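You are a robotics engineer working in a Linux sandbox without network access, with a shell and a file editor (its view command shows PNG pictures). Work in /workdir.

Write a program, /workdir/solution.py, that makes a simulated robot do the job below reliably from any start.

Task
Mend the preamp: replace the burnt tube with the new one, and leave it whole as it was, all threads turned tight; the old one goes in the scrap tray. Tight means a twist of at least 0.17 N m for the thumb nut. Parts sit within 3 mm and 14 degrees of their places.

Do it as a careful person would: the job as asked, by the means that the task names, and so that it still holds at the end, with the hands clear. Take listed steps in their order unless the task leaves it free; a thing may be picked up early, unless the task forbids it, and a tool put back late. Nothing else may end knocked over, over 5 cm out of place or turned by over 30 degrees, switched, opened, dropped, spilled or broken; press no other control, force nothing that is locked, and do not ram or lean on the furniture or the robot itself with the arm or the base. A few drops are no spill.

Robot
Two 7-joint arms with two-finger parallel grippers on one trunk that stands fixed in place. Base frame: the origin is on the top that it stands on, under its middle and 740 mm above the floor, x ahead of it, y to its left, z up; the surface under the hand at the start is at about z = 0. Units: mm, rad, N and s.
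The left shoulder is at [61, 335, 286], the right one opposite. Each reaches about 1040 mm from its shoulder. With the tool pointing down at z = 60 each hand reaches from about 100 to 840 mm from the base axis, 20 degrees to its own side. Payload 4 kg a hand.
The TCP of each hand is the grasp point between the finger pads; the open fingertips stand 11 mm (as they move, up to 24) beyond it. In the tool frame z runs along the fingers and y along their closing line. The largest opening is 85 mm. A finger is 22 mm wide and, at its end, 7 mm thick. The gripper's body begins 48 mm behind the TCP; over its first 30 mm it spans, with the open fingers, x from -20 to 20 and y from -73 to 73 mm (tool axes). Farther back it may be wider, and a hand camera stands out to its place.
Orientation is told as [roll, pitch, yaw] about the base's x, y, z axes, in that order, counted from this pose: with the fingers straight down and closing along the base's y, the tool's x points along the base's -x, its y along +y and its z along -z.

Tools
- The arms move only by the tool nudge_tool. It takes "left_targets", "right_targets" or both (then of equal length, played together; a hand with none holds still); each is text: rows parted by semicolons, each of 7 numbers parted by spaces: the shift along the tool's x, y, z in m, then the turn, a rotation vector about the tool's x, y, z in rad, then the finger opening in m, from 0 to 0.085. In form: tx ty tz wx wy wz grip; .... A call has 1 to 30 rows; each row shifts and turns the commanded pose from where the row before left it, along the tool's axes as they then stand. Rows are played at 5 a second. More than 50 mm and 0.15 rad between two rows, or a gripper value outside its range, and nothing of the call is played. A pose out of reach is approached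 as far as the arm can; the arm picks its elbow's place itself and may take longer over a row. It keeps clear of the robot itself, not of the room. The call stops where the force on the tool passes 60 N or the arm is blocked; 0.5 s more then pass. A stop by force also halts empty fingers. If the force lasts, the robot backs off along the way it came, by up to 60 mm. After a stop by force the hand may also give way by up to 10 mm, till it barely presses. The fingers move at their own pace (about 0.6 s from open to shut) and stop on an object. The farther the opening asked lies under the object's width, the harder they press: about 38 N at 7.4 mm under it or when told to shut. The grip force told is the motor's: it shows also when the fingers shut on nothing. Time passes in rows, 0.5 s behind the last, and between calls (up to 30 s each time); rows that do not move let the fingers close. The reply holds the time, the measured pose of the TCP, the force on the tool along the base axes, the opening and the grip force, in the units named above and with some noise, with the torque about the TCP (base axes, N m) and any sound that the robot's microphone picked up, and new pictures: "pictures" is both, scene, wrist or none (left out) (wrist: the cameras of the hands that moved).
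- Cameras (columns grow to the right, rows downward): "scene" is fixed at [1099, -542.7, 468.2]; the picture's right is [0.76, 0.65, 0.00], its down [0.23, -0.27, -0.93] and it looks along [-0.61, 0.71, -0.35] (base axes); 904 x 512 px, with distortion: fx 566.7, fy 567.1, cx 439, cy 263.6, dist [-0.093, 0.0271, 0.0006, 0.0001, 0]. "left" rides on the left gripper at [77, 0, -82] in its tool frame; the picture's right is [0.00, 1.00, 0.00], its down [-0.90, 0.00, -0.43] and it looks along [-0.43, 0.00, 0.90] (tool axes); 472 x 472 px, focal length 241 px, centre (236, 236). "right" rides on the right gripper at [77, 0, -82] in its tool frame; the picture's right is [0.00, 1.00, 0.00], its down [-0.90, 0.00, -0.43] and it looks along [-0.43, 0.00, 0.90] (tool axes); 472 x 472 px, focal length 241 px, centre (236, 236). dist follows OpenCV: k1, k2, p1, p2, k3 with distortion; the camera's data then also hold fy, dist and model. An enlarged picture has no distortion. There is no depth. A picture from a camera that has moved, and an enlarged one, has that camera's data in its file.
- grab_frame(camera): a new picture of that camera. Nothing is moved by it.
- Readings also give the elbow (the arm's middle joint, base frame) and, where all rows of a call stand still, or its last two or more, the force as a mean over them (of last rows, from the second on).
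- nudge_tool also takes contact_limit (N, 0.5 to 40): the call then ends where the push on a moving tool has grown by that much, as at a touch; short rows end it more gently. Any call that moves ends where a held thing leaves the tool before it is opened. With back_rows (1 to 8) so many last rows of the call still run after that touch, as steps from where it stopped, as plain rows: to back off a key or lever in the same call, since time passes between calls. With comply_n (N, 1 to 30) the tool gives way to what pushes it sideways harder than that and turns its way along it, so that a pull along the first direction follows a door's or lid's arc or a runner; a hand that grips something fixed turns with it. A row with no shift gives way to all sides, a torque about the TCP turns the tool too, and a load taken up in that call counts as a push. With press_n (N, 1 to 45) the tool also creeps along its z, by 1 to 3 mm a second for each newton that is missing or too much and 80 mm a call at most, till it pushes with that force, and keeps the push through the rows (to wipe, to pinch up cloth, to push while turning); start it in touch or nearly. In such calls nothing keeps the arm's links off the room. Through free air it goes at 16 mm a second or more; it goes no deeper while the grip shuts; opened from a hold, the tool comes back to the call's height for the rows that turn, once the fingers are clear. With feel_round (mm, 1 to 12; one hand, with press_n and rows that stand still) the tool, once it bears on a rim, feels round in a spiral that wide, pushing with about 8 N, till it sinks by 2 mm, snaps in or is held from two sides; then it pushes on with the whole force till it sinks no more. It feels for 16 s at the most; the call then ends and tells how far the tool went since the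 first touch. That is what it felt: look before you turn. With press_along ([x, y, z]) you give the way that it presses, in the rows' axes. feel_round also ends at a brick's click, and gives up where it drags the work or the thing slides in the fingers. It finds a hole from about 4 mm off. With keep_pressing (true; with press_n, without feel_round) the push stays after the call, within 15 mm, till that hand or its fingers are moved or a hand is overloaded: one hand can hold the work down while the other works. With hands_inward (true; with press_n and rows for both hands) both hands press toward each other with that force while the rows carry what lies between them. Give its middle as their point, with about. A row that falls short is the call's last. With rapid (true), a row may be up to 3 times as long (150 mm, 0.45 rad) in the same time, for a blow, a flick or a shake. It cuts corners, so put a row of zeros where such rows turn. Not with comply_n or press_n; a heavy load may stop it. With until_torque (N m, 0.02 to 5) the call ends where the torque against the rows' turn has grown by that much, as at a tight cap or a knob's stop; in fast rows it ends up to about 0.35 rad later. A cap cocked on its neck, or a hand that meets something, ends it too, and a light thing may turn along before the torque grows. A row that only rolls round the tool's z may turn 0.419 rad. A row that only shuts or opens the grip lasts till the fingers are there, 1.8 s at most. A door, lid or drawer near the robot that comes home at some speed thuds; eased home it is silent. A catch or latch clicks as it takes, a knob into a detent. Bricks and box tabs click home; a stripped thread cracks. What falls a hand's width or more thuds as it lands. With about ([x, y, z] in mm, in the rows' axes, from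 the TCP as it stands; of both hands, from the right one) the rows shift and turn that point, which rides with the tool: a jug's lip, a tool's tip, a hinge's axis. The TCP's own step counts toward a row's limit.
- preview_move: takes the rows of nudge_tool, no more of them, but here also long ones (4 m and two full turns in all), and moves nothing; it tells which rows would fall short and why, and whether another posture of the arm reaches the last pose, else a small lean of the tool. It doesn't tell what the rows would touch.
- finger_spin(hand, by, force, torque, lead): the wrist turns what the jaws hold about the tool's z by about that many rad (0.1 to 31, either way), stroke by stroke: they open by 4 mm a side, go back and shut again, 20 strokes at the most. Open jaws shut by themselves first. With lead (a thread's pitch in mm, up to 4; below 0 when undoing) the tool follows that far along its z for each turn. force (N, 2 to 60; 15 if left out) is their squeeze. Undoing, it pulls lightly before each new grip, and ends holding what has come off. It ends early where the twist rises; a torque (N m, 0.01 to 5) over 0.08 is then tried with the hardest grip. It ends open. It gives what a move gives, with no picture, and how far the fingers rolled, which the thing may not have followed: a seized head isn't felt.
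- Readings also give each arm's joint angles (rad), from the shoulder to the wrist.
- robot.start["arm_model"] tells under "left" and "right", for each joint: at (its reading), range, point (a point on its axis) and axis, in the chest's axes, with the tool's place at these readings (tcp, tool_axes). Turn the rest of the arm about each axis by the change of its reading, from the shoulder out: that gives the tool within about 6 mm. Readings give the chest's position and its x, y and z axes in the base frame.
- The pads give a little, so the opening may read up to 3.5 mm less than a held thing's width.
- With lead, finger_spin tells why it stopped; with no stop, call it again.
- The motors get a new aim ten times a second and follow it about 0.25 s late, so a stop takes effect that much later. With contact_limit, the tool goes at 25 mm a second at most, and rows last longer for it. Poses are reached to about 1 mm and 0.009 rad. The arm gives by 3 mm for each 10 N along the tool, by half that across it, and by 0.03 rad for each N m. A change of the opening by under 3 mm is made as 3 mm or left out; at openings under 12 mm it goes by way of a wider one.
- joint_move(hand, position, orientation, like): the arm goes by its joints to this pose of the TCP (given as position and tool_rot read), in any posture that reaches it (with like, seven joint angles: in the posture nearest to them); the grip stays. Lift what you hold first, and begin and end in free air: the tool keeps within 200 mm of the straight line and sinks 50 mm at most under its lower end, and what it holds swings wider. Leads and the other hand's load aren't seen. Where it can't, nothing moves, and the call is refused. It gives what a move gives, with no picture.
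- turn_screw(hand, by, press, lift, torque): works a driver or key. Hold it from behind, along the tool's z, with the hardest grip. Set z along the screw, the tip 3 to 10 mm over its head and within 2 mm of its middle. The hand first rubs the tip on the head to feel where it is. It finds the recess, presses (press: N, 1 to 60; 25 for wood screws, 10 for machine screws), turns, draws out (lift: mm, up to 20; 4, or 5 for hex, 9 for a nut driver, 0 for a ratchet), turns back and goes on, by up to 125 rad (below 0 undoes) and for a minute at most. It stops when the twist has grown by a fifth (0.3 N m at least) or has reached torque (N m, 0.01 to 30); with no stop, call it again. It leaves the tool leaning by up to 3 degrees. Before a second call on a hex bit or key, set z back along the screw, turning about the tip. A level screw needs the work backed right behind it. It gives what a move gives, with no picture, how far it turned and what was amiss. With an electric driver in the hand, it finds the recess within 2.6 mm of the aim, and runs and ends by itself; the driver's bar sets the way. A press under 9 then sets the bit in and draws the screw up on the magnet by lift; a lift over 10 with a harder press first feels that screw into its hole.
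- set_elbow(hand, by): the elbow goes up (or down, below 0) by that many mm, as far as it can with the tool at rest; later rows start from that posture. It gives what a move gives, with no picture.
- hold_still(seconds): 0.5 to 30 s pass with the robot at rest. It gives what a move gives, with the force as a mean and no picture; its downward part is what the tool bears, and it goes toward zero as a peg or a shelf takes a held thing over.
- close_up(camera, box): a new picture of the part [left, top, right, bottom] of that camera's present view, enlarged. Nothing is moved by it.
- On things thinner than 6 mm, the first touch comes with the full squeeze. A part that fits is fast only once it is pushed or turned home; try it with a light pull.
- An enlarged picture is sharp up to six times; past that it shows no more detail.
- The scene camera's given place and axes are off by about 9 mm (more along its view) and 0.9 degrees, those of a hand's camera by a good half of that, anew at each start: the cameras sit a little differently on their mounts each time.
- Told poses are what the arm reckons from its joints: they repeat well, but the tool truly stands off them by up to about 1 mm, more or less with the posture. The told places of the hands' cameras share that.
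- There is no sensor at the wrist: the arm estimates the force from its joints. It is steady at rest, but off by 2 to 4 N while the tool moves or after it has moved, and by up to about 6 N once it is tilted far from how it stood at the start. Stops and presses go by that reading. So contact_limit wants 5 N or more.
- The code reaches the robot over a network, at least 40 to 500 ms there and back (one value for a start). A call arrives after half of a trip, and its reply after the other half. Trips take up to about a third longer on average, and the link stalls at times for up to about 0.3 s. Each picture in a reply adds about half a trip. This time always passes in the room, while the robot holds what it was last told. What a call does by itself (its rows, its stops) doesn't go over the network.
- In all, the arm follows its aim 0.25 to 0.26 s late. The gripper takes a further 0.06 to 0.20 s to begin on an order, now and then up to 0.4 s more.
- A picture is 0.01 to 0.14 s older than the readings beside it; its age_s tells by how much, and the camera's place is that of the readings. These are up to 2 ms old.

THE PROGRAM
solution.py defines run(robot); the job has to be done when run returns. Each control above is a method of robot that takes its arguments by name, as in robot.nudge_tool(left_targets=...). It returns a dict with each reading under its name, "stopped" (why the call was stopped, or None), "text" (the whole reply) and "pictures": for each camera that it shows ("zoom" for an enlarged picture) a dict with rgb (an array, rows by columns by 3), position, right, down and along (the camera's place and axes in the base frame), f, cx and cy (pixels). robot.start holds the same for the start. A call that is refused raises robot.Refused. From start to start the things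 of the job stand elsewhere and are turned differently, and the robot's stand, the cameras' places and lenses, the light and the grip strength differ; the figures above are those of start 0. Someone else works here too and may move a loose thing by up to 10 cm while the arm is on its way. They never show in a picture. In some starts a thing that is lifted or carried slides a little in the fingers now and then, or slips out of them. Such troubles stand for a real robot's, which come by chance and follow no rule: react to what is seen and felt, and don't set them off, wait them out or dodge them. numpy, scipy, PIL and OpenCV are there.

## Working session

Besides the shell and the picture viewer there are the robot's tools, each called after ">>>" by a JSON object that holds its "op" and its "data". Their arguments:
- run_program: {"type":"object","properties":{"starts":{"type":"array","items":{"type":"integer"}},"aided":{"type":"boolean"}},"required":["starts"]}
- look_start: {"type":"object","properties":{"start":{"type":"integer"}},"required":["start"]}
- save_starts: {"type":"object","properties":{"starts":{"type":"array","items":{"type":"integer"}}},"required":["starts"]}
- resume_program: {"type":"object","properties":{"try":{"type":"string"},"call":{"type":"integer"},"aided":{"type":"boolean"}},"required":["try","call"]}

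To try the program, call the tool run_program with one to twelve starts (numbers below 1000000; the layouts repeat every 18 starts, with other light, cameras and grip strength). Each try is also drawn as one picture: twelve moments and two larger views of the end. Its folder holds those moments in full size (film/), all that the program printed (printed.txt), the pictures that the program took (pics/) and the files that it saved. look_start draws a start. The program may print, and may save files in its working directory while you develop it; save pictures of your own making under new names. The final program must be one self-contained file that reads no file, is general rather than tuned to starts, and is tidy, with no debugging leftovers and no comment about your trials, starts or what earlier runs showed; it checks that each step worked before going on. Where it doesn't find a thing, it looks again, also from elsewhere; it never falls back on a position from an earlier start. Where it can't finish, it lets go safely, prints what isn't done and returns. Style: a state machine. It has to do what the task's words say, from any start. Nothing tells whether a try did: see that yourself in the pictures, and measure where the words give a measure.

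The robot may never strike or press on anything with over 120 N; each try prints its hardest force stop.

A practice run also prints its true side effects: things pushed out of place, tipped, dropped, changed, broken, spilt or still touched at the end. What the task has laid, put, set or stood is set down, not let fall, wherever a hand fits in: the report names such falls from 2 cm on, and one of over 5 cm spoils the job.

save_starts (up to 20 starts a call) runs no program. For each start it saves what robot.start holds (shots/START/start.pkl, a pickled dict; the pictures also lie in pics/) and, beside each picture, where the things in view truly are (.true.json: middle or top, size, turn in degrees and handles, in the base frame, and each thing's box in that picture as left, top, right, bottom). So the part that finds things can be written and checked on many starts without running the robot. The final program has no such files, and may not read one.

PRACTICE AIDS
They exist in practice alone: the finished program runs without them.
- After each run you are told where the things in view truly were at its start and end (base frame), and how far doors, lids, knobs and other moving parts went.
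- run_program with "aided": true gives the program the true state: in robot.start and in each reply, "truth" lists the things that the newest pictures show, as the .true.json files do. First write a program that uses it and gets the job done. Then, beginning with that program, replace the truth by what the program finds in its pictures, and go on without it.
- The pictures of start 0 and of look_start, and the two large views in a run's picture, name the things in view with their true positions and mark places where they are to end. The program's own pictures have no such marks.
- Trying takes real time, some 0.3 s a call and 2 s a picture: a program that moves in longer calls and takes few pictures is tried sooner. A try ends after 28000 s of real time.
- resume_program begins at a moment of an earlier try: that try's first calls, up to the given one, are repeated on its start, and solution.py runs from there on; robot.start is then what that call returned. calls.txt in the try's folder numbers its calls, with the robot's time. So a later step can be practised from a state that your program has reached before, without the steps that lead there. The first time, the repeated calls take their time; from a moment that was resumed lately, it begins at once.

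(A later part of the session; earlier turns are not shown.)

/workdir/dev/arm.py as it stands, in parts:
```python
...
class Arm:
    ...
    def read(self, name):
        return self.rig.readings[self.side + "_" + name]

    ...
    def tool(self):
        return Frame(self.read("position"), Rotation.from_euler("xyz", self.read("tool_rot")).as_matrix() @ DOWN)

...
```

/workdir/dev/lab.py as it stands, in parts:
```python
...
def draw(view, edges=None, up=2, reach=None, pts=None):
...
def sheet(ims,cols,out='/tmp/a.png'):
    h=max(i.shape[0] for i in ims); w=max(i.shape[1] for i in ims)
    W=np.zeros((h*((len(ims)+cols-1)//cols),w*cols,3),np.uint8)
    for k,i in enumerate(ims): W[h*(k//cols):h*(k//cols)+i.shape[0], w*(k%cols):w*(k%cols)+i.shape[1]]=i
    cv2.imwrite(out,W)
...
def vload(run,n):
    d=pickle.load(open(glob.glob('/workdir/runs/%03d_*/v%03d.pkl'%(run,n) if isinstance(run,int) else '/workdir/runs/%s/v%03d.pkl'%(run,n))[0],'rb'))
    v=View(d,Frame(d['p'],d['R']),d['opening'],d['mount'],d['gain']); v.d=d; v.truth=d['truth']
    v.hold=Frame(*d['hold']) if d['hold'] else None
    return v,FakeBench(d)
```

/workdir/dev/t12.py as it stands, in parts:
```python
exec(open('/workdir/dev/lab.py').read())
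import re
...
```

```bash
cd /workdir/dev; cat vision.py hooks.py lab.py; ls ../runs/040_start74 | head -20; grep -v "^   fit" ../runs/040_start72/log.txt | head -60
```

```text
# ---------------------------------------------------------------- pictures and edge fitting

CAMERA_AT = vec(77.0, 0.0, -82.0)
CAMERA_AXES = axes(vec(0.0, 1.0, 0.0), vec(-0.4305, 0.0, 0.9026))
BRIGHT, DARK, ANY = unit([1, 1, 1]), unit([-1, -1, -1]), np.zeros(3)
RED, COOL = unit([0.85, -0.45, -0.15]), vec(-2.0, 0.0, 2.0)

# Middle and spread of each paint in log brightness, warmth and redness.
PALETTE = {"brown": [(4.65, 0.48, 0.16), (0.45, 0.13, 0.08)],
           "wood": [(5.05, 0.50, -0.11), (0.40, 0.15, 0.08)],
           "cream": [(5.30, 0.12, -0.04), (0.28, 0.11, 0.07)],
           "white": [(5.58, 0.03, -0.02), (0.08, 0.10, 0.07)],
           "grey": [(4.55, 0.08, 0.02), (0.28, 0.14, 0.08)],
           "black": [(3.75, 0.02, 0.02), (0.40, 0.16, 0.10)],
           "red": [(4.85, 0.76, 0.60), (0.45, 0.25, 0.18)],
           "brass": [(5.05, 1.05, -0.42), (0.45, 0.35, 0.20)]}


class View:
    """A hand camera's picture, placed by the tool's pose and the camera's mount."""

    def __init__(self, picture, tool, opening, mount, gain):
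        self.image = picture["rgb"].astype(np.float32)
        self.f, self.centre = picture["f"], vec(picture["cx"], picture["cy"]) - 0.5
        self.tool, self.gripper, self.gain, self.blurs = tool, gripper_boxes(tool, opening), gain, {}
        self.place(mount)

    def place(self, mount):
        self.camera = Frame(self.tool(*(CAMERA_AT + mount[:3])),
                            self.tool.R @ turn(mount[3:]) @ CAMERA_AXES)
        self.eye = self.camera.p

    def project(self, points):
        local = self.camera.into(points)
        return self.centre + self.f * local[..., :2] / np.maximum(local[..., 2:], 1.0)

    def scale(self, point):
        """Pixels for each millimetre at a point."""
        return self.f / max(self.camera.into(point)[2], 1.0)

    def on_level(self, pixel, z):
        ray = self.camera.R @ np.append((pixel - self.centre) / self.f, 1.0)
        return self.eye + ray * (z - self.eye[2]) / ray[2]

    def shows(self, points, boxes=(), margin=1.5):
        pixels = self.project(points)
        seen = ((pixels > 2) & (pixels < vec(*self.image.shape[1::-1]) - 3)).all(axis=-1)
        seen &= self.camera.into(points)[..., 2] > 20
        for box in self.gripper + list(boxes):
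            seen &= ~box.hides(self.eye, points, margin)
        return seen

    def blurred(self, sigma):
        sigma = round(sigma, 1)
        if sigma not in self.blurs:
            self.blurs[sigma] = cv2.GaussianBlur(self.image, (0, 0), sigma)
        return self.blurs[sigma]

    def colours(self, points, sigma=0.7):
        return sample(self.blurred(sigma), self.project(points))


def sample(image, pixels):
    """Interpolated values of an image at an array of (column, row) places."""
    flat = pixels.reshape(-1, 2)
    planes = [map_coordinates(plane, flat.T[::-1], order=1, mode="nearest")
              for plane in np.moveaxis(np.atleast_3d(image), 2, 0)]
    return np.stack(planes, axis=-1).reshape(pixels.shape[:-1] + (-1,))


class Edges:
    """Model edge points, each with its piece of the edge and a direction toward the inner side."""

    def __init__(self, points, along, inward, contrast, seen=True):
        self.points = points
        self.along, self.inward, self.contrast = (np.broadcast_to(a, points.shape)
                                                  for a in (along, inward, contrast))
        self.seen = np.broadcast_to(seen, len(points)).copy()

    @staticmethod
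    def joined(*parts):
        return Edges(*(np.concatenate([getattr(part, name) for part in parts])
                       for name in ("points", "along", "inward", "contrast", "seen")))

    def behind(self, view, boxes):
        """Drops the points that these boxes hide."""
        sight = view.eye - self.points
        lifted = self.points + 3.0 * sight / np.linalg.norm(sight, axis=1, keepdims=True)
        for box in boxes:
            self.seen &= ~box.hides(view.eye, lifted, 0.7)
        return self

    def normals(self, view):
        """Their places in a picture, and the unit normals that point to the inner side there."""
        pixels = view.project(self.points)
        along = view.project(self.points + 0.1 * self.along) - pixels
        normals = along[:, ::-1] * vec(-1, 1) / (np.linalg.norm(along, axis=1, keepdims=True) + 1e-9)
        side = ((view.project(self.points + 0.1 * self.inward) - pixels) * normals).sum(axis=1)
        return pixels, normals * np.where(side < 0, -1, 1)[:, None]


def segment(a, b, inner, contrast, count, seen=True):
    share = (np.arange(count)[:, None] + 1) / (count + 1)
    return Edges(a + share * (b - a), (b - a) / count, unit(inner - (a + b) / 2), contrast, seen)


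def ring(frame, radius, height, contrast, count=40):
    """A circle round a frame's z axis."""
    angle = np.arange(count) * 2 * math.pi / count
    radial = np.outer(np.cos(angle), frame.R[:, 0]) + np.outer(np.sin(angle), frame.R[:, 1])
    along = np.cross(frame.R[:, 2], radial) * radius * angle[1]
    return Edges(frame(0, 0, height) + radius * radial, along, -radial, contrast)


def rim(view, frame, radius, height, end, contrast, count=40):
    """The part of a cylinder's upper (end=1) or lower (-1) rim that lies on its silhouette."""
    edges = ring(frame, radius, height, contrast, count)
    sight = edges.points - view.eye
    wall_seen = (sight * edges.inward).sum(axis=1) > 0
    face_seen = end * (sight @ frame.R[:, 2]) < 0
    edges.seen &= wall_seen != face_seen
    edges.inward = edges.inward - end * frame.R[:, 2]
    return edges


def flanks(view, frame, radius, low, high, contrast, count=8):
    """The two straight sides of a cylinder's silhouette."""
    eye = frame.into(view.eye)
    spread = math.acos(min(radius / math.hypot(*eye[:2]), 1.0))
    parts = []
    for angle in (bearing(eye) - spread, bearing(eye) + spread):
        x, y, _ = radius * heading(angle)
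        parts.append(segment(frame(x, y, low), frame(x, y, high), frame(0, 0, (low + high) / 2), contrast, count))
    return Edges.joined(*parts)


def dome(view, frame, radius, height, contrast, count=24):
    """The silhouette of a half ball on a frame's z axis."""
    sight = frame(0, 0, height) - view.eye
    share = radius ** 2 / (sight @ sight)
    facing = Frame(frame(0, 0, height) - share * sight, axes(frame.R @ vec(0.1, 0.2, 1.0), sight))
    edges = ring(facing, radius * math.sqrt(max(1 - share, 0.01)), 0.0, contrast, count)
    edges.seen &= frame.into(edges.points)[:, 2] > height
    return edges


def rectangle(frame, low, high, height, contrast, pitch=10.0, inset=0.0):
    """A level outline; inset leaves out rounded corners."""
    corners = [frame(x, y, height) for x, y in (low, (high[0], low[1]), high, (low[0], high[1]))]
    parts = []
    for a, b in zip(corners, corners[1:] + corners[:1]):
        cut = inset * unit(b - a)
        count = max(1, round(np.linalg.norm(b - a) / pitch + 0.01))
        parts.append(segment(a + cut, b - cut, np.mean(corners, axis=0), contrast, count))
    return Edges.joined(*parts)


def silhouette(view, box, contrast, pitch=10.0):
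    """The edges of a box that part a seen face from an unseen one."""
    eye, corners = box.frame.into(view.eye), (box.low, box.high)
    middle = box.frame.out((box.low + box.high) / 2)
    facing = (eye < box.low, eye > box.high)
    parts = []
    for k, i, j in ((0, 1, 2), (1, 2, 0), (2, 0, 1)):
        for s, t in ((0, 0), (0, 1), (1, 0), (1, 1)):
            ends = np.array(corners)
            ends[:, i], ends[:, j] = corners[s][i], corners[t][j]
            count = max(1, round((box.high[k] - box.low[k]) / pitch + 0.01))
            parts.append(segment(*box.frame.out(ends), middle, contrast, count, facing[s][i] != facing[t][j]))
    return Edges.joined(*parts)


def edge_offsets(view, edges, reach):
    """For each model point: its pixel, its normal, the way to the best edge on it, and that edge's step."""
    pixels, normals = edges.normals(view)
    reach = max(reach * view.scale(edges.points.mean(axis=0)), 2.0)
    pace = max(reach / 12, 0.35)
    sigma = max(pace, view.f / 1100, 0.6)
    offsets = np.arange(-math.ceil(reach / pace) - 2, math.ceil(reach / pace) + 3) * pace
    lines = pixels[:, None] + offsets[:, None] * normals[:, None]
    image, aside = view.blurred(sigma), 2 * sigma * normals[:, None, ::-1] * vec(-1, 1)
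    profile = sum(sample(image, lines + k * aside) for k in (-1, 0, 1)) / 3
    slope = np.gradient(profile, axis=1) / pace * 2.5 * math.hypot(sigma, 0.8)
    step = np.where(edges.contrast.any(axis=1)[:, None], (slope * edges.contrast[:, None]).sum(axis=2),
                    np.linalg.norm(slope, axis=2))
    peak = (step[:, 1:-1] >= step[:, :-2]) & (step[:, 1:-1] > step[:, 2:])
    merit = peak * np.sqrt(np.clip(step[:, 1:-1], 0, None)) * np.exp(-(offsets[1:-1] / reach) ** 2)
    best, rows = merit.argmax(axis=1) + 1, np.arange(len(pixels))
    before, top, after = (step[rows, best + k] for k in (-1, 0, 1))
    fine = np.clip(0.5 * (after - before) / np.maximum(2 * top - before - after, 1e-6), -0.5, 0.5)
    seen = edges.seen & view.shows(edges.points)
    return pixels, normals, offsets[best] + fine * pace, top * (merit.max(axis=1) > 0), seen, reach


def fit(views, outline, guess, spread, reaches, least_step=10.0):
    """Draws a model's outline onto the pictures' edges; gives its parameters and the share that fits."""
    guess, spread = np.array(guess, float), np.array(spread, float)
    state, share = np.zeros(len(guess)), 0.0
    for reach in reaches:
        slopes, misses, weights, bands = [], [], [], []
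        for view in views:
            edges = outline(guess + state * spread, view)
            pixels, normals, miss, step, seen, band = edge_offsets(view, edges, reach)
            columns = [((view.project(outline(guess + (state + nudge) * spread, view).points) - pixels)
                        * normals).sum(axis=1) / 1e-3 for nudge in np.eye(len(guess)) * 1e-3]
            slopes.append(np.column_stack(columns)[seen])
            misses.append(miss[seen])
            weights.append(np.clip(step[seen] / least_step - 0.5, 0, 1))
            bands.append(np.full(seen.sum(), band))
        slopes, misses, weights, bands = map(np.concatenate, (slopes, misses, weights, bands))
        if len(misses) < 12:
            return guess, 0.0
        change = np.zeros(len(guess))
        for width in (1.0, 0.6, 0.4, 0.3, 0.3):
            left = misses - slopes @ change
            trust = weights / (1 + (left / (width * bands)) ** 2) ** 2 / (0.5 * bands) ** 2
            change = np.linalg.solve(slopes.T @ (trust[:, None] * slopes) + np.eye(len(guess)),
                                     slopes.T @ (trust * misses) - state)
        state += change
        share = float(np.mean(weights * (abs(misses - slopes @ change) < 0.5 * bands)))
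    return guess + state * spread, share


def support(view, edges, reach, least_step=10.0):
    """How many pixels of an outline the picture bears out, less a share of those it does not."""
    pixels, _, miss, step, seen, band = edge_offsets(view, edges, reach)
    lengths = np.linalg.norm(view.project(edges.points + edges.along) - pixels, axis=1)
    borne = np.clip(step / least_step / 2, 0, 1) * (abs(miss) < 0.5 * band)
    return float((lengths * (borne - 0.35))[seen].sum())


def paints(colours):
    """How likely each colour is each paint of the palette, along a new last axis."""
    red, green, blue = np.moveaxis(np.log(colours + 15), -1, 0)
    shade = np.stack([(red + green + blue) / 3, red - blue, red - 2 * green + blue], axis=-1)
    centres, spreads = np.moveaxis(np.array(list(PALETTE.values())), 1, 0)
    odds = np.exp(-0.5 * (((shade[..., None, :] - centres) / spreads) ** 2).sum(axis=-1)) + 1e-5
    return odds / odds.sum(axis=-1, keepdims=True)


def likeness(chances, names):
    """From -1 to 1: whether these are the named paints, or with "not" in front any others."""
    names = names.split()
    value = 2 * chances[..., [name in names for name in PALETTE]].sum(axis=-1) - 1
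    return -value if names[0] == "not" else value


def search(views, patches, middle, radius, pitch, yaws, boxes=(), count=3):
    """Level frames near a place at which a pattern of painted patches best matches, best first."""
    inner = math.ceil(radius / pitch)
    margin = math.ceil(max(np.hypot(*points.T[:2]).max() for points, _ in patches) / pitch) + 1
    span = np.arange(-inner - margin, inner + margin + 1) * pitch
    grid = np.stack(np.meshgrid(middle[0] + span, middle[1] + span, [0.0], indexing="ij"), axis=-1)[:, :, 0]
    size, scores = 2 * inner + 1, np.zeros((len(yaws), 2 * inner + 1, 2 * inner + 1))
    for points, names in patches:
        plane, total, number = grid + points[0, 2] * UP, 0.0, 0
        for view in views:
            blur = max(0.5, 0.35 * pitch * view.scale(at_height(middle, points[0, 2])))
            seen = view.shows(plane, boxes)
            total, number = total + seen * likeness(paints(view.gain * view.colours(plane, blur)), names), number + seen
        match = total / np.maximum(number, 1) / len(points) / len(patches)
        for score, yaw in zip(scores, yaws):
            for i, j, _ in np.round(points @ yawed(yaw).T / pitch).astype(int) + margin:
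                score += match[i:i + size, j:j + size]
    found = []
    for _ in range(count):
        k, i, j = np.unravel_index(scores.argmax(), scores.shape)
        found.append((level(*grid[i + margin, j + margin], yaws[k]), float(scores[k, i, j])))
        near = margin // 2 + 1
        scores[:, max(i - near, 0):i + near + 1, max(j - near, 0):j + near + 1] = -1
    return found


# ======== dev hooks
import pickle, os, time, traceback, json
np.set_printoptions(precision=1, suppress=True, linewidth=170)
_log = open('log.txt', 'w')
_trace = open('trace.txt', 'w')
_n = [0, 0]
def _say(*a):
    print(*a, file=_log); _log.flush()
def _draw(view, edges, reach):
    im = view.image.astype(np.uint8)[:, :, ::-1].copy()
    px, n, miss, step, seen, band = edge_offsets(view, edges, reach)
    for q, m, s, ok in zip(px, miss, step, seen):
        if ok: cv2.circle(im, (int(q[0] * 16), int(q[1] * 16)), 18, (0, 255, 0) if s > 8 and abs(m) < 0.5 * band else (255, 0, 255), -1, cv2.LINE_AA, 4)
    return im
_fit = fit
def fit(views, outline, guess, spread, reaches, **k):
    v, s = _fit(views, outline, guess, spread, reaches, **k)
    import sys
    f = sys._getframe(1); who = f.f_code.co_name
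    if who == 'locate':
        if f.f_back.f_code.co_name == 'best_fit': return v, s
        who = f.f_back.f_code.co_name + ':' + f.f_locals['thing'].name.replace(' ', '_')
    _n[1] += 1
    im = _draw(views[-1], outline(v, views[-1]), reaches[-1])
    cv2.putText(im, '%.2f' % s, (4, 465), 0, 0.6, (0, 255, 255), 2)
    cv2.imwrite('f%03d_%s.jpg' % (_n[1], who.replace(':', '-')), im)
    _say('   fit%03d v%03d %s %.2f' % (_n[1], getattr(views[-1], 'n', -1), who, s), np.array2string(v * np.where(np.array(spread) < 0.25, 57.3, 1), precision=2))
    return v, s
_best = Bench.best_fit
def best_fit(self, thing, view, guesses, spread, about=None):
    import sys
    frame, s = _best(self, thing, view, guesses, spread, about)
    who = sys._getframe(1).f_code.co_name + ':' + thing.name.replace(' ', '_'); _n[1] += 1
    im = _draw(view, thing.edges(view, frame).behind(view, self.boxes(thing)), thing.reaches[-1])
    cv2.putText(im, '%.2f' % s, (4, 465), 0, 0.6, (0, 255, 255), 2)
    cv2.imwrite('f%03d_%s.jpg' % (_n[1], who.replace(':', '-')), im)
    a = about or guesses[0]; d = a.into(thing.middle(frame)) - a.into(thing.middle(guesses[0]))
    _say('   fit%03d v%03d %s %.2f' % (_n[1], getattr(view, 'n', -1), who, s), d, np.degrees(a.R.T @ rotvec(frame.R @ guesses[0].R.T)), 'SLID' if about and np.linalg.norm(d) > 4 else '')
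    return frame, s
Bench.best_fit = best_fit
_look = Arm.look
def look(self, *a):
    v = _look(self, *a); _n[0] += 1; v.n = _n[0]
    r = self.rig.readings
    pickle.dump(dict(rgb=v.image.astype(np.uint8), f=v.f, cx=v.centre[0] + .5, cy=v.centre[1] + .5, p=v.tool.p, R=v.tool.R, opening=self.opening, mount=self.mount, gain=self.gain, truth=r.get('truth'),
                     things={t.name: (t.frame.p, t.frame.R, t.status) for t in _job[0].things if t.frame}, hold=(self.hold.p, self.hold.R) if self.load else None), open('v%03d.pkl' % v.n, 'wb'))
    return v
Arm.look = look
_call = Rig.call
_calls = [0]
def call(self, name, **k):
    r = _call(self, name, **k); _calls[0] += 1
    if name not in ('grab_frame', 'close_up'):
        h = 'left' if 'left_targets' in k or k.get('hand') == 'left' else 'right'
        a = self.arms[h == 'left']; off = a.aim.inverse() @ a.tool
        print('c%d t%.1f' % (_calls[0], r['time_s']), name, h, len(k.get(h + '_targets', '').split(';')), {n: v for n, v in k.items() if 'targets' not in n}, 'p', a.tool.p, 'yaw %.2f tilt %.2f' % (a.tool.yaw, math.acos(min(1, -a.tool.R[2, 2]))), 'off', a.tool.p - a.aim.p, '%.3f' % np.linalg.norm(rotvec(off.R)), 'F', np.array(a.read('force')), 'Mz %.2f' % a.read('moment')[2], 'o', a.opening, 'g', a.read('grip_force'), 'j', np.array2string(np.array(a.read('joint angles')), precision=2), '|', r['text'].split('time_s')[0][:300].replace('\n', ' '), file=_trace); _trace.flush()
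    if r.get('stopped') or r.get('heard'):
        h = 'left' if 'left_targets' in k or k.get('hand') == 'left' else 'right'
        _say('   c%d' % _calls[0], h, np.array(r.get(h + '_position', 0)), np.array(r.get(h + '_force', 0)), r.get(h + '_opening'), 'HEARD %s' % r.get('heard') if r.get('heard') else '', (r.get('stopped') or '').replace('the force on the tool changed by as much as was asked', 'touch')[:110].split(';')[0])
    return r
Rig.call = call
_job = [None]
_next = Job.next_state
def next_state(self):
    _job[0] = self
    s = _next(self)
    _say('c%d t%.0f' % (_calls[0], self.rig.readings['time_s']), s and s[0].__name__, *([getattr(a, 'name', None) or getattr(a, 'side', a) for a in s[1:]] if s else []))
    try:
        rig = self.rig; robot, rig.robot = rig.robot, None
        import copyreg
        state = _freeze(self)
        pickle.dump(state, open('s%04d.pkl' % _calls[0], 'wb'))
    finally:
        rig.robot = robot
    return s
Job.next_state = next_state
def _freeze(job):
    def fz(o):
        if isinstance(o, Frame): return ('F', o.p, o.R)
        if isinstance(o, Thing): return ('T', job.things.index(o))
        if isinstance(o, Arm): return ('A', job.arms.index(o))
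        return ('V', o)
    plain = lambda o, skip: {k: fz(v) for k, v in vars(o).items() if k not in skip}
    return dict(job=plain(job, ('rig', 'arms', 'things', 'nuts')), things=[plain(t, ()) for t in job.things], arms=[plain(a, ('rig',)) for a in job.arms], calls=_calls[0])
def _thaw(job, s):
    def th(t): return Frame(t[1], t[2]) if t[0] == 'F' else job.things[t[1]] if t[0] == 'T' else job.arms[t[1]] if t[0] == 'A' else t[1]
    for o, d in [(job, s['job'])] + list(zip(job.things, s['things'])) + list(zip(job.arms, s['arms'])):
        for k, v in d.items(): setattr(o, k, th(v))
    _calls[0] = s['calls']
_init = Trouble.__init__
def _tinit(self, *a):
    _init(self, *a); _say('   !! c%d' % _calls[0], *a)
Trouble.__init__ = _tinit
def run(robot):
    job = Job.__new__(Job)
    if RESUME:
        s = pickle.load(open(RESUME, 'rb'))
        robot.start['pictures'] = {h: s['arms'][i]['lens'][1] for i, h in enumerate(('right', 'left'))}
    job.__init__(robot)
    if RESUME: _thaw(job, s)
    _job[0] = job
    try:
        (experiment(job) if 'experiment' in globals() else job.run())
    except Exception:
        _say(traceback.format_exc()); print(traceback.format_exc()[-600:])
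    _say('end c%d t%.0f' % (_calls[0], job.rig.readings['time_s']), [(t.name, t.status) for t in job.things[3:]])
import pickle, json, glob, os, time, sys
for _f in ('geometry.py','vision.py','things.py','arm.py','bench.py','job.py'):
    if os.path.exists('/workdir/dev/'+_f): exec(compile(open('/workdir/dev/'+_f).read(),_f,'exec'))
np.set_printoptions(precision=2, suppress=True, linewidth=190)
def tool_of(d,h): return Frame(d[h+'_position'], Rotation.from_euler('xyz',d[h+'_tool_rot']).as_matrix()@DOWN)
def load(path, mount=np.zeros(6), by_camera=False):
    c=pickle.load(open(path if path.startswith('/') else '/workdir/runs/'+path+'.pkl','rb')); d=c['last']; h=c['cam']
    tool=tool_of(d,h)
    if by_camera:
        R=axes(np.array(c['right']),np.array(c['along']))@CAMERA_AXES.T; tool=Frame(np.array(c['position'])-R@CAMERA_AT,R)
    v=View(c,tool,d[h+'_opening'],mount,np.ones(3)); v.truth=c.get('truth'); v.name=path; return v
def shot(s,h):
    d=pickle.load(open('/workdir/shots/%d/start.pkl'%s,'rb')); return View(d['pictures'][h],tool_of(d,h),d[h+'_opening'],np.zeros(6),np.ones(3))
def shot_truth(s):
    T=json.load(open(glob.glob('/workdir/shots/%d/pics/*scene*.true.json'%s)[0])); return T if isinstance(T,list) else T.get('things',T)
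def amp_truth(T):
    c=[t for t in T if t['name']=='tube preamp'][0]; y=math.radians(c['yaw']-90); p=vec(*c['centre'])+28*heading(y); return level(p[0],p[1],0,y)
def draw(view, edges=None, up=2, reach=None, pts=None):
    im=cv2.resize(view.image.astype(np.uint8)[:,:,::-1],None,fx=up,fy=up,interpolation=cv2.INTER_CUBIC).copy()
    P=lambda q:(int((q[0]+.5)*up*16-8),int((q[1]+.5)*up*16-8))
    if edges is not None:
        px,n,miss,step,seen,band=edge_offsets(view,edges,reach or 0.5)
        for q,nn,m,s,ok in zip(px,n,miss,step,seen):
            if not ok: continue
            good=s>8 and abs(m)<0.5*band
            cv2.circle(im,P(q),20,(0,255,0) if good else (255,0,255),-1,cv2.LINE_AA,4)
    if pts is not None:
        for q in view.project(np.atleast_2d(pts)): cv2.drawMarker(im,(P(q)[0]//16,P(q)[1]//16),(255,255,0),cv2.MARKER_CROSS,9)
    return im
def sheet(ims,cols,out='/tmp/a.png'):
    h=max(i.shape[0] for i in ims); w=max(i.shape[1] for i in ims)
    W=np.zeros((h*((len(ims)+cols-1)//cols),w*cols,3),np.uint8)
    for k,i in enumerate(ims): W[h*(k//cols):h*(k//cols)+i.shape[0], w*(k%cols):w*(k%cols)+i.shape[1]]=i
    cv2.imwrite(out,W)
def wire(im, proj, box, col=(0,255,0), up=1):
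    c=np.array([[ (box.low,box.high)[(i>>k)&1][k] for k in range(3)] for i in range(8)]); q=(proj(box.frame.out(c))+.5)*up
    for i in range(8):
        for k in range(3):
            if not (i>>k)&1: cv2.line(im,tuple(q[i].astype(int)),tuple(q[i|1<<k].astype(int)),col,1,cv2.LINE_AA)
class FakeBench(Bench):
    def __init__(self, d):
        class R: pass
        r=R(); r.start=pickle.load(open('/workdir/shots/0/start.pkl','rb')); Bench.__init__(self,r)
        for t in self.things:
            if t.name in d['things']:
                p,Rm,st=d['things'][t.name]; t.frame=Frame(p,Rm); t.status=st
        self.station=self.preamp.frame
def vload(run,n):
    d=pickle.load(open(glob.glob('/workdir/runs/%03d_*/v%03d.pkl'%(run,n) if isinstance(run,int) else '/workdir/runs/%s/v%03d.pkl'%(run,n))[0],'rb'))
    v=View(d,Frame(d['p'],d['R']),d['opening'],d['mount'],d['gain']); v.d=d; v.truth=d['truth']
    v.hold=Frame(*d['hold']) if d['hold'] else None
    return v,FakeBench(d)
calls.txt
f001_calibrate.jpg
f002_calibrate.jpg
f003_recognise-tube_holder.jpg
f004_recognise-scrap_tray.jpg
f005_recognise-new_tube.jpg
f006_pick_up-new_tube.jpg
f007_pick_up-new_tube.jpg
f008_see_load-new_tube.jpg
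f009_recognise-new_tube.jpg
f010_pick_up-new_tube.jpg
f011_pick_up-new_tube.jpg
f012_see_load-new_tube.jpg
f013_recognise-new_tube.jpg
f014_pick_up-new_tube.jpg
f015_pick_up-new_tube.jpg
f016_see_load-new_tube.jpg
f017_recognise-new_tube.jpg
f018_pick_up-new_tube.jpg
f019_pick_up-new_tube.jpg
c0 t0 survey
c20 t47 fetch_new_tube
c35 t72 set_down right
   c39 right [ 561.9 -201.4   70.1] [0.1 1.7 1.8] 27.5  stopped in row 17 (right hand): touch
c41 t86 unscrew_nut right thumb nut
c76 t235 park_nut right
   c80 right [590.1 -99.   87.6] [ 0.5 -1.5  2.3] 24.8  stopped in row 10 (right hand): touch
c82 t244 unscrew_nut left thumb nut
c118 t401 park_nut left
   c122 left [589.1 119.2  87.2] [0.9 0.2 1. ] 24.8  stopped in row 10 (left hand): touch
c124 t411 take_cage
c134 t426 park_cage left
   c138 left [668.8 109.2  84.7] [ 1.4 -0.3 -0.3] 50.0  stopped in row 10 (left hand): touch
c140 t438 pull_old_tube
   c151 right [545.7  42.3 139.4] [-0.6 -1.4  1.8] 27.2 HEARD pop 
c151 t464 scrap_old_tube right
   c167 right [543.4 224.   40.1] [0.7 1.1 1.1] 27.2  stopped in row 19 (right hand): touch
c176 t521 take_new_tube
c191 t554 plug_new_tube right
   c200 right [555.8  36.5 135. ] [-0.6 -2.5  0.4] 26.9  stopped in row 15 (right hand): touch
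   c201 right [555.2  35.6 133.6] [-3.4 -4.8  1.7] 26.9 HEARD snap stopped in row 14 (right hand): touch
c204 t579 take_cage
   !! c207 the cage is no longer where it was seen
c207 t588 refind_cage cage
   !! c232 the cage is nowhere to be seen
c232 t642 refind_cage cage
c250 t678 take_cage
c263 t701 fit_cage left
   c276 left [554.7   9.6 138.8] [ 0.6 -0.7  2.2] 50.0  stopped in row 19 (left hand): touch
c278 t724 take_nut right thumb nut
c286 t740 start_nut right
   c295 right [554.8 -83.   98.4] [ 0.7 -1.2  2.5] 24.8  stopped in row 11 (right hand): touch
c296 t753 screw_nut right thumb nut
   c350 right [554.2 -83.8  90. ] [ 1.2 -0.4  1.3] 37.2  the twist at the wrist rose to the torque asked for
   c354 right [553.9 -83.9  89.6] [-0.5 -0.7  1.1] 37.2  the twist at the wrist rose to the torque asked for
c356 t972 take_nut left thumb nut
c368 t991 start_nut left
   c373 left [555.2 102.5  98.6] [ 2.4 -0.5 -0.3] 24.8  stopped in row 12 (left hand): touch
c374 t1000 screw_nut left thumb nut
   c430 left [555.7 103.5  89.4] [ 1.9  0.2 -0.1] 37.6  the twist at the wrist rose to the torque asked for
   c434 left [555.9 103.5  89.6] [ 0.6 -0.2 -0.5] 36.4  the twist at the wrist rose to the torque asked for
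c436 t1225 None
end c438 t1231 [('cage', 'fitted'), ('new tube', 'plugged'), ('good tube', 'plugged'), ('burnt tube', 'scrapped'), ('right thumb nut', 'tight'), ('left thumb nut', 'tight')]
```

```bash
cd /workdir/runs; ls 040_start74/film 040_start72/film; ls 040_start74 | grep -v "^[fvs][0-9]"; awk '/c204/,/c263/' 040_start72/log.txt
```

```text
040_start72/film:
00_0s.png
01_44s.png
02_69s.png
03_122s.png
04_188s.png
05_290s.png
06_379s.png
07_526s.png
08_724s.png
09_970s.png
10_1085s.png
11_1231s.png

040_start74/film:
00_0s.png
01_57s.png
02_116s.png
03_184s.png
04_287s.png
05_447s.png
06_682s.png
07_846s.png
08_1041s.png
09_1280s.png
10_1657s.png
11_1948s.png
calls.txt
film
film.png
log.txt
pics
printed.txt
solution.py
trace.txt
c204 t579 take_cage
   fit047 v040 take_cage:cage 0.16 [-0.41 -3.34  1.45]
   !! c207 the cage is no longer where it was seen
c207 t588 refind_cage cage
   !! c232 the cage is nowhere to be seen
c232 t642 refind_cage cage
   fit048 v057 recognise:cage 0.85 [ 1.5 -4.8 -0. ] [ 0.   0.  -3.9] 
c250 t678 take_cage
   fit049 v058 take_cage:cage 0.96 [-0.23 -0.45  0.32]
   fit050 v059 see_load:cage 1.00 [-0.3 -0.   0.2] [ 0.1  0.1 -0. ] 
c263 t701 fit_cage left
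```

View /workdir/runs/040_start72/film.png

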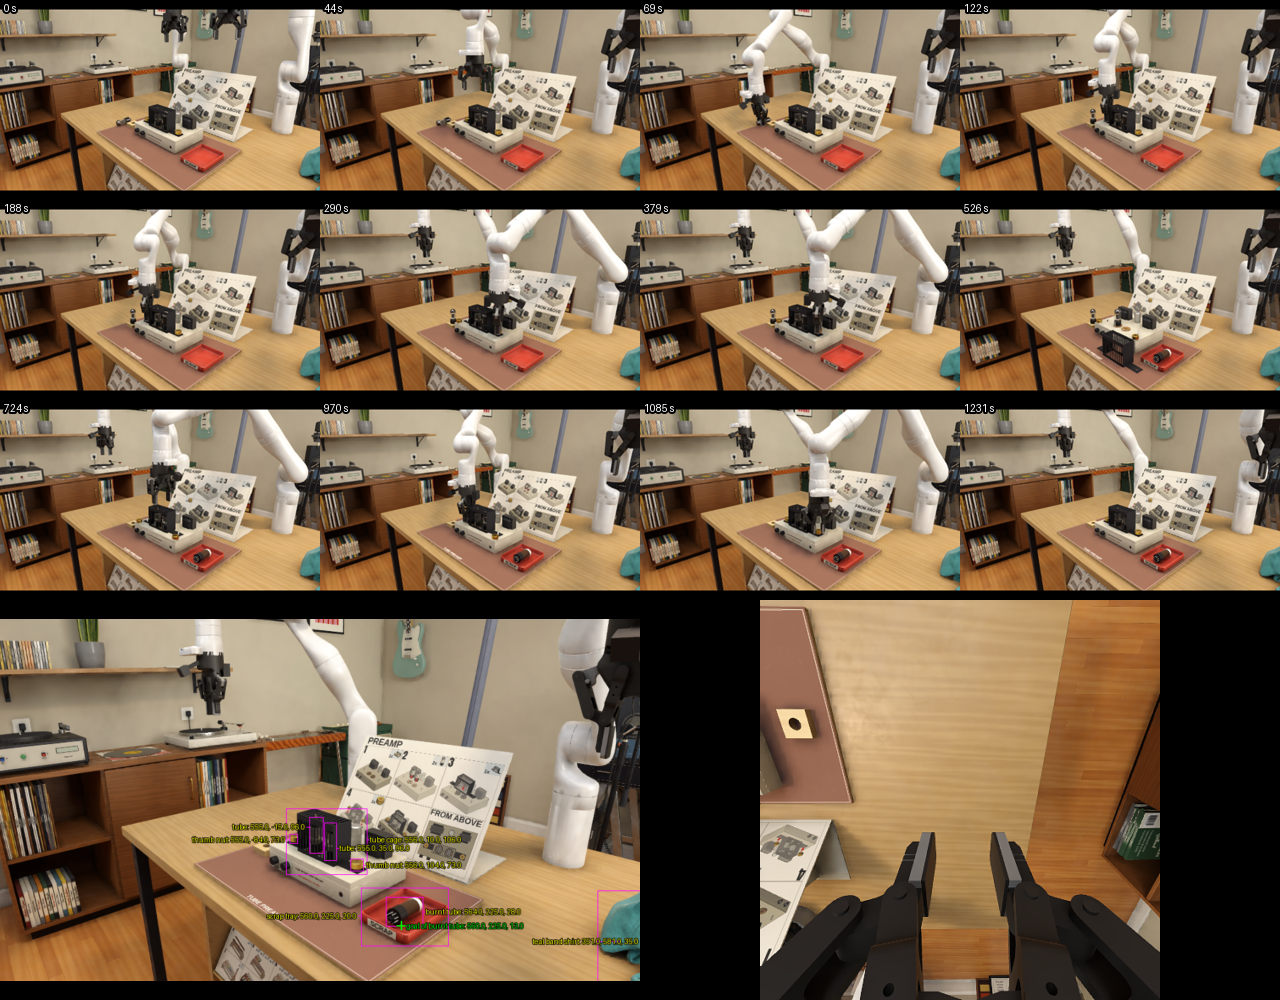

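View /workdir/runs/040_start74/film/00_0s.png

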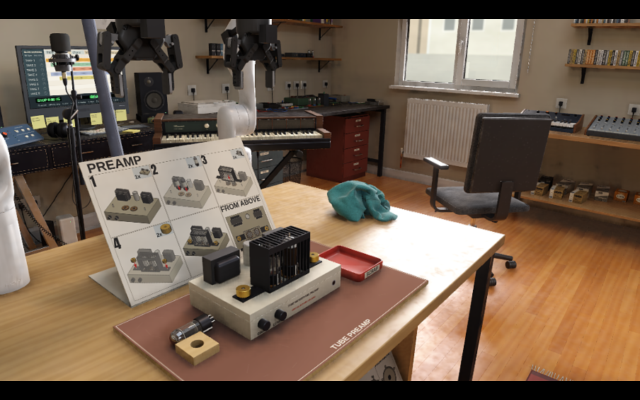

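```bash
cd /workdir/dev; cat > /tmp/t.py <<'E'
exec(open('/workdir/dev/lab.py').read())
ims=[]
for n in [39,40]+list(range(41,58)):
    v,b=vload('040_start72',n)
    im=cv2.resize(draw(v,up=1),(300,300)); cv2.putText(im,str(n),(4,20),0,0.7,(0,255,255),2); ims.append(im)
    print(n,v.tool.p,[(t['name'],t.get('centre'),t.get('yaw')) for t in v.truth or [] if 'cage' in t['name']], b.cage.frame and b.cage.frame.p)
sheet(ims,5)
E
python3 /tmp/t.py
```

```text
39 [551.4  35.7 160.7] [('tube cage', [669.0, 110.0, 52.0], 90.0)] [668.84 109.47   8.7 ]
40 [669.2 108.9 139. ] [('tube cage', [695.0, 43.0, 52.0], 94.0)] [668.84 109.47   8.7 ]
41 [668.6 109.1 260. ] [('tube cage', [695.0, 43.0, 52.0], 94.0)] None
42 [634.2  25.7 256.7] [('tube cage', [695.0, 43.0, 52.0], 94.0)] None
43 [555.4 209.3 260.2] [('tube cage', [695.0, 43.0, 52.0], 94.0)] None
44 [689.9 309.6 258.3] [('tube cage', [695.0, 43.0, 52.0], 94.0)] None
45 [424.8 160.1 259.3] [('tube cage', [695.0, 43.0, 52.0], 94.0)] None
46 [ 555.7 -190.5  259. ] [('tube cage', [695.0, 43.0, 52.0], 94.0)] None
47 [556.5 428.8 260.5] [('tube cage', [695.0, 43.0, 52.0], 94.0)] None
48 [ 424.9 -140.   260.1] [('tube cage', [695.0, 43.0, 52.0], 94.0)] None
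49 [ 689.5 -292.9  257. ] [('tube cage', [695.0, 43.0, 52.0], 94.0)] None
50 [ 554.5 -410.8  259.8] [('tube cage', [695.0, 43.0, 52.0], 94.0)] None
51 [668.3 109.5 260.4] [('tube cage', [695.0, 43.0, 52.0], 94.0)] None
52 [634.   26.3 257.8] [('tube cage', [695.0, 43.0, 52.0], 94.0)] None
53 [555.4 209.8 261.4] [('tube cage', [695.0, 43.0, 52.0], 94.0)] None
54 [689.7 310.7 258.2] [('tube cage', [695.0, 43.0, 52.0], 94.0)] None
55 [425.7 159.7 260.9] [('tube cage', [695.0, 43.0, 52.0], 94.0)] None
56 [ 555.3 -190.2  259.9] [('tube cage', [695.0, 43.0, 52.0], 94.0)] None
57 [644.4   5.4 257.7] [('tube cage', [695.0, 43.0, 52.0], 94.0)] None
```

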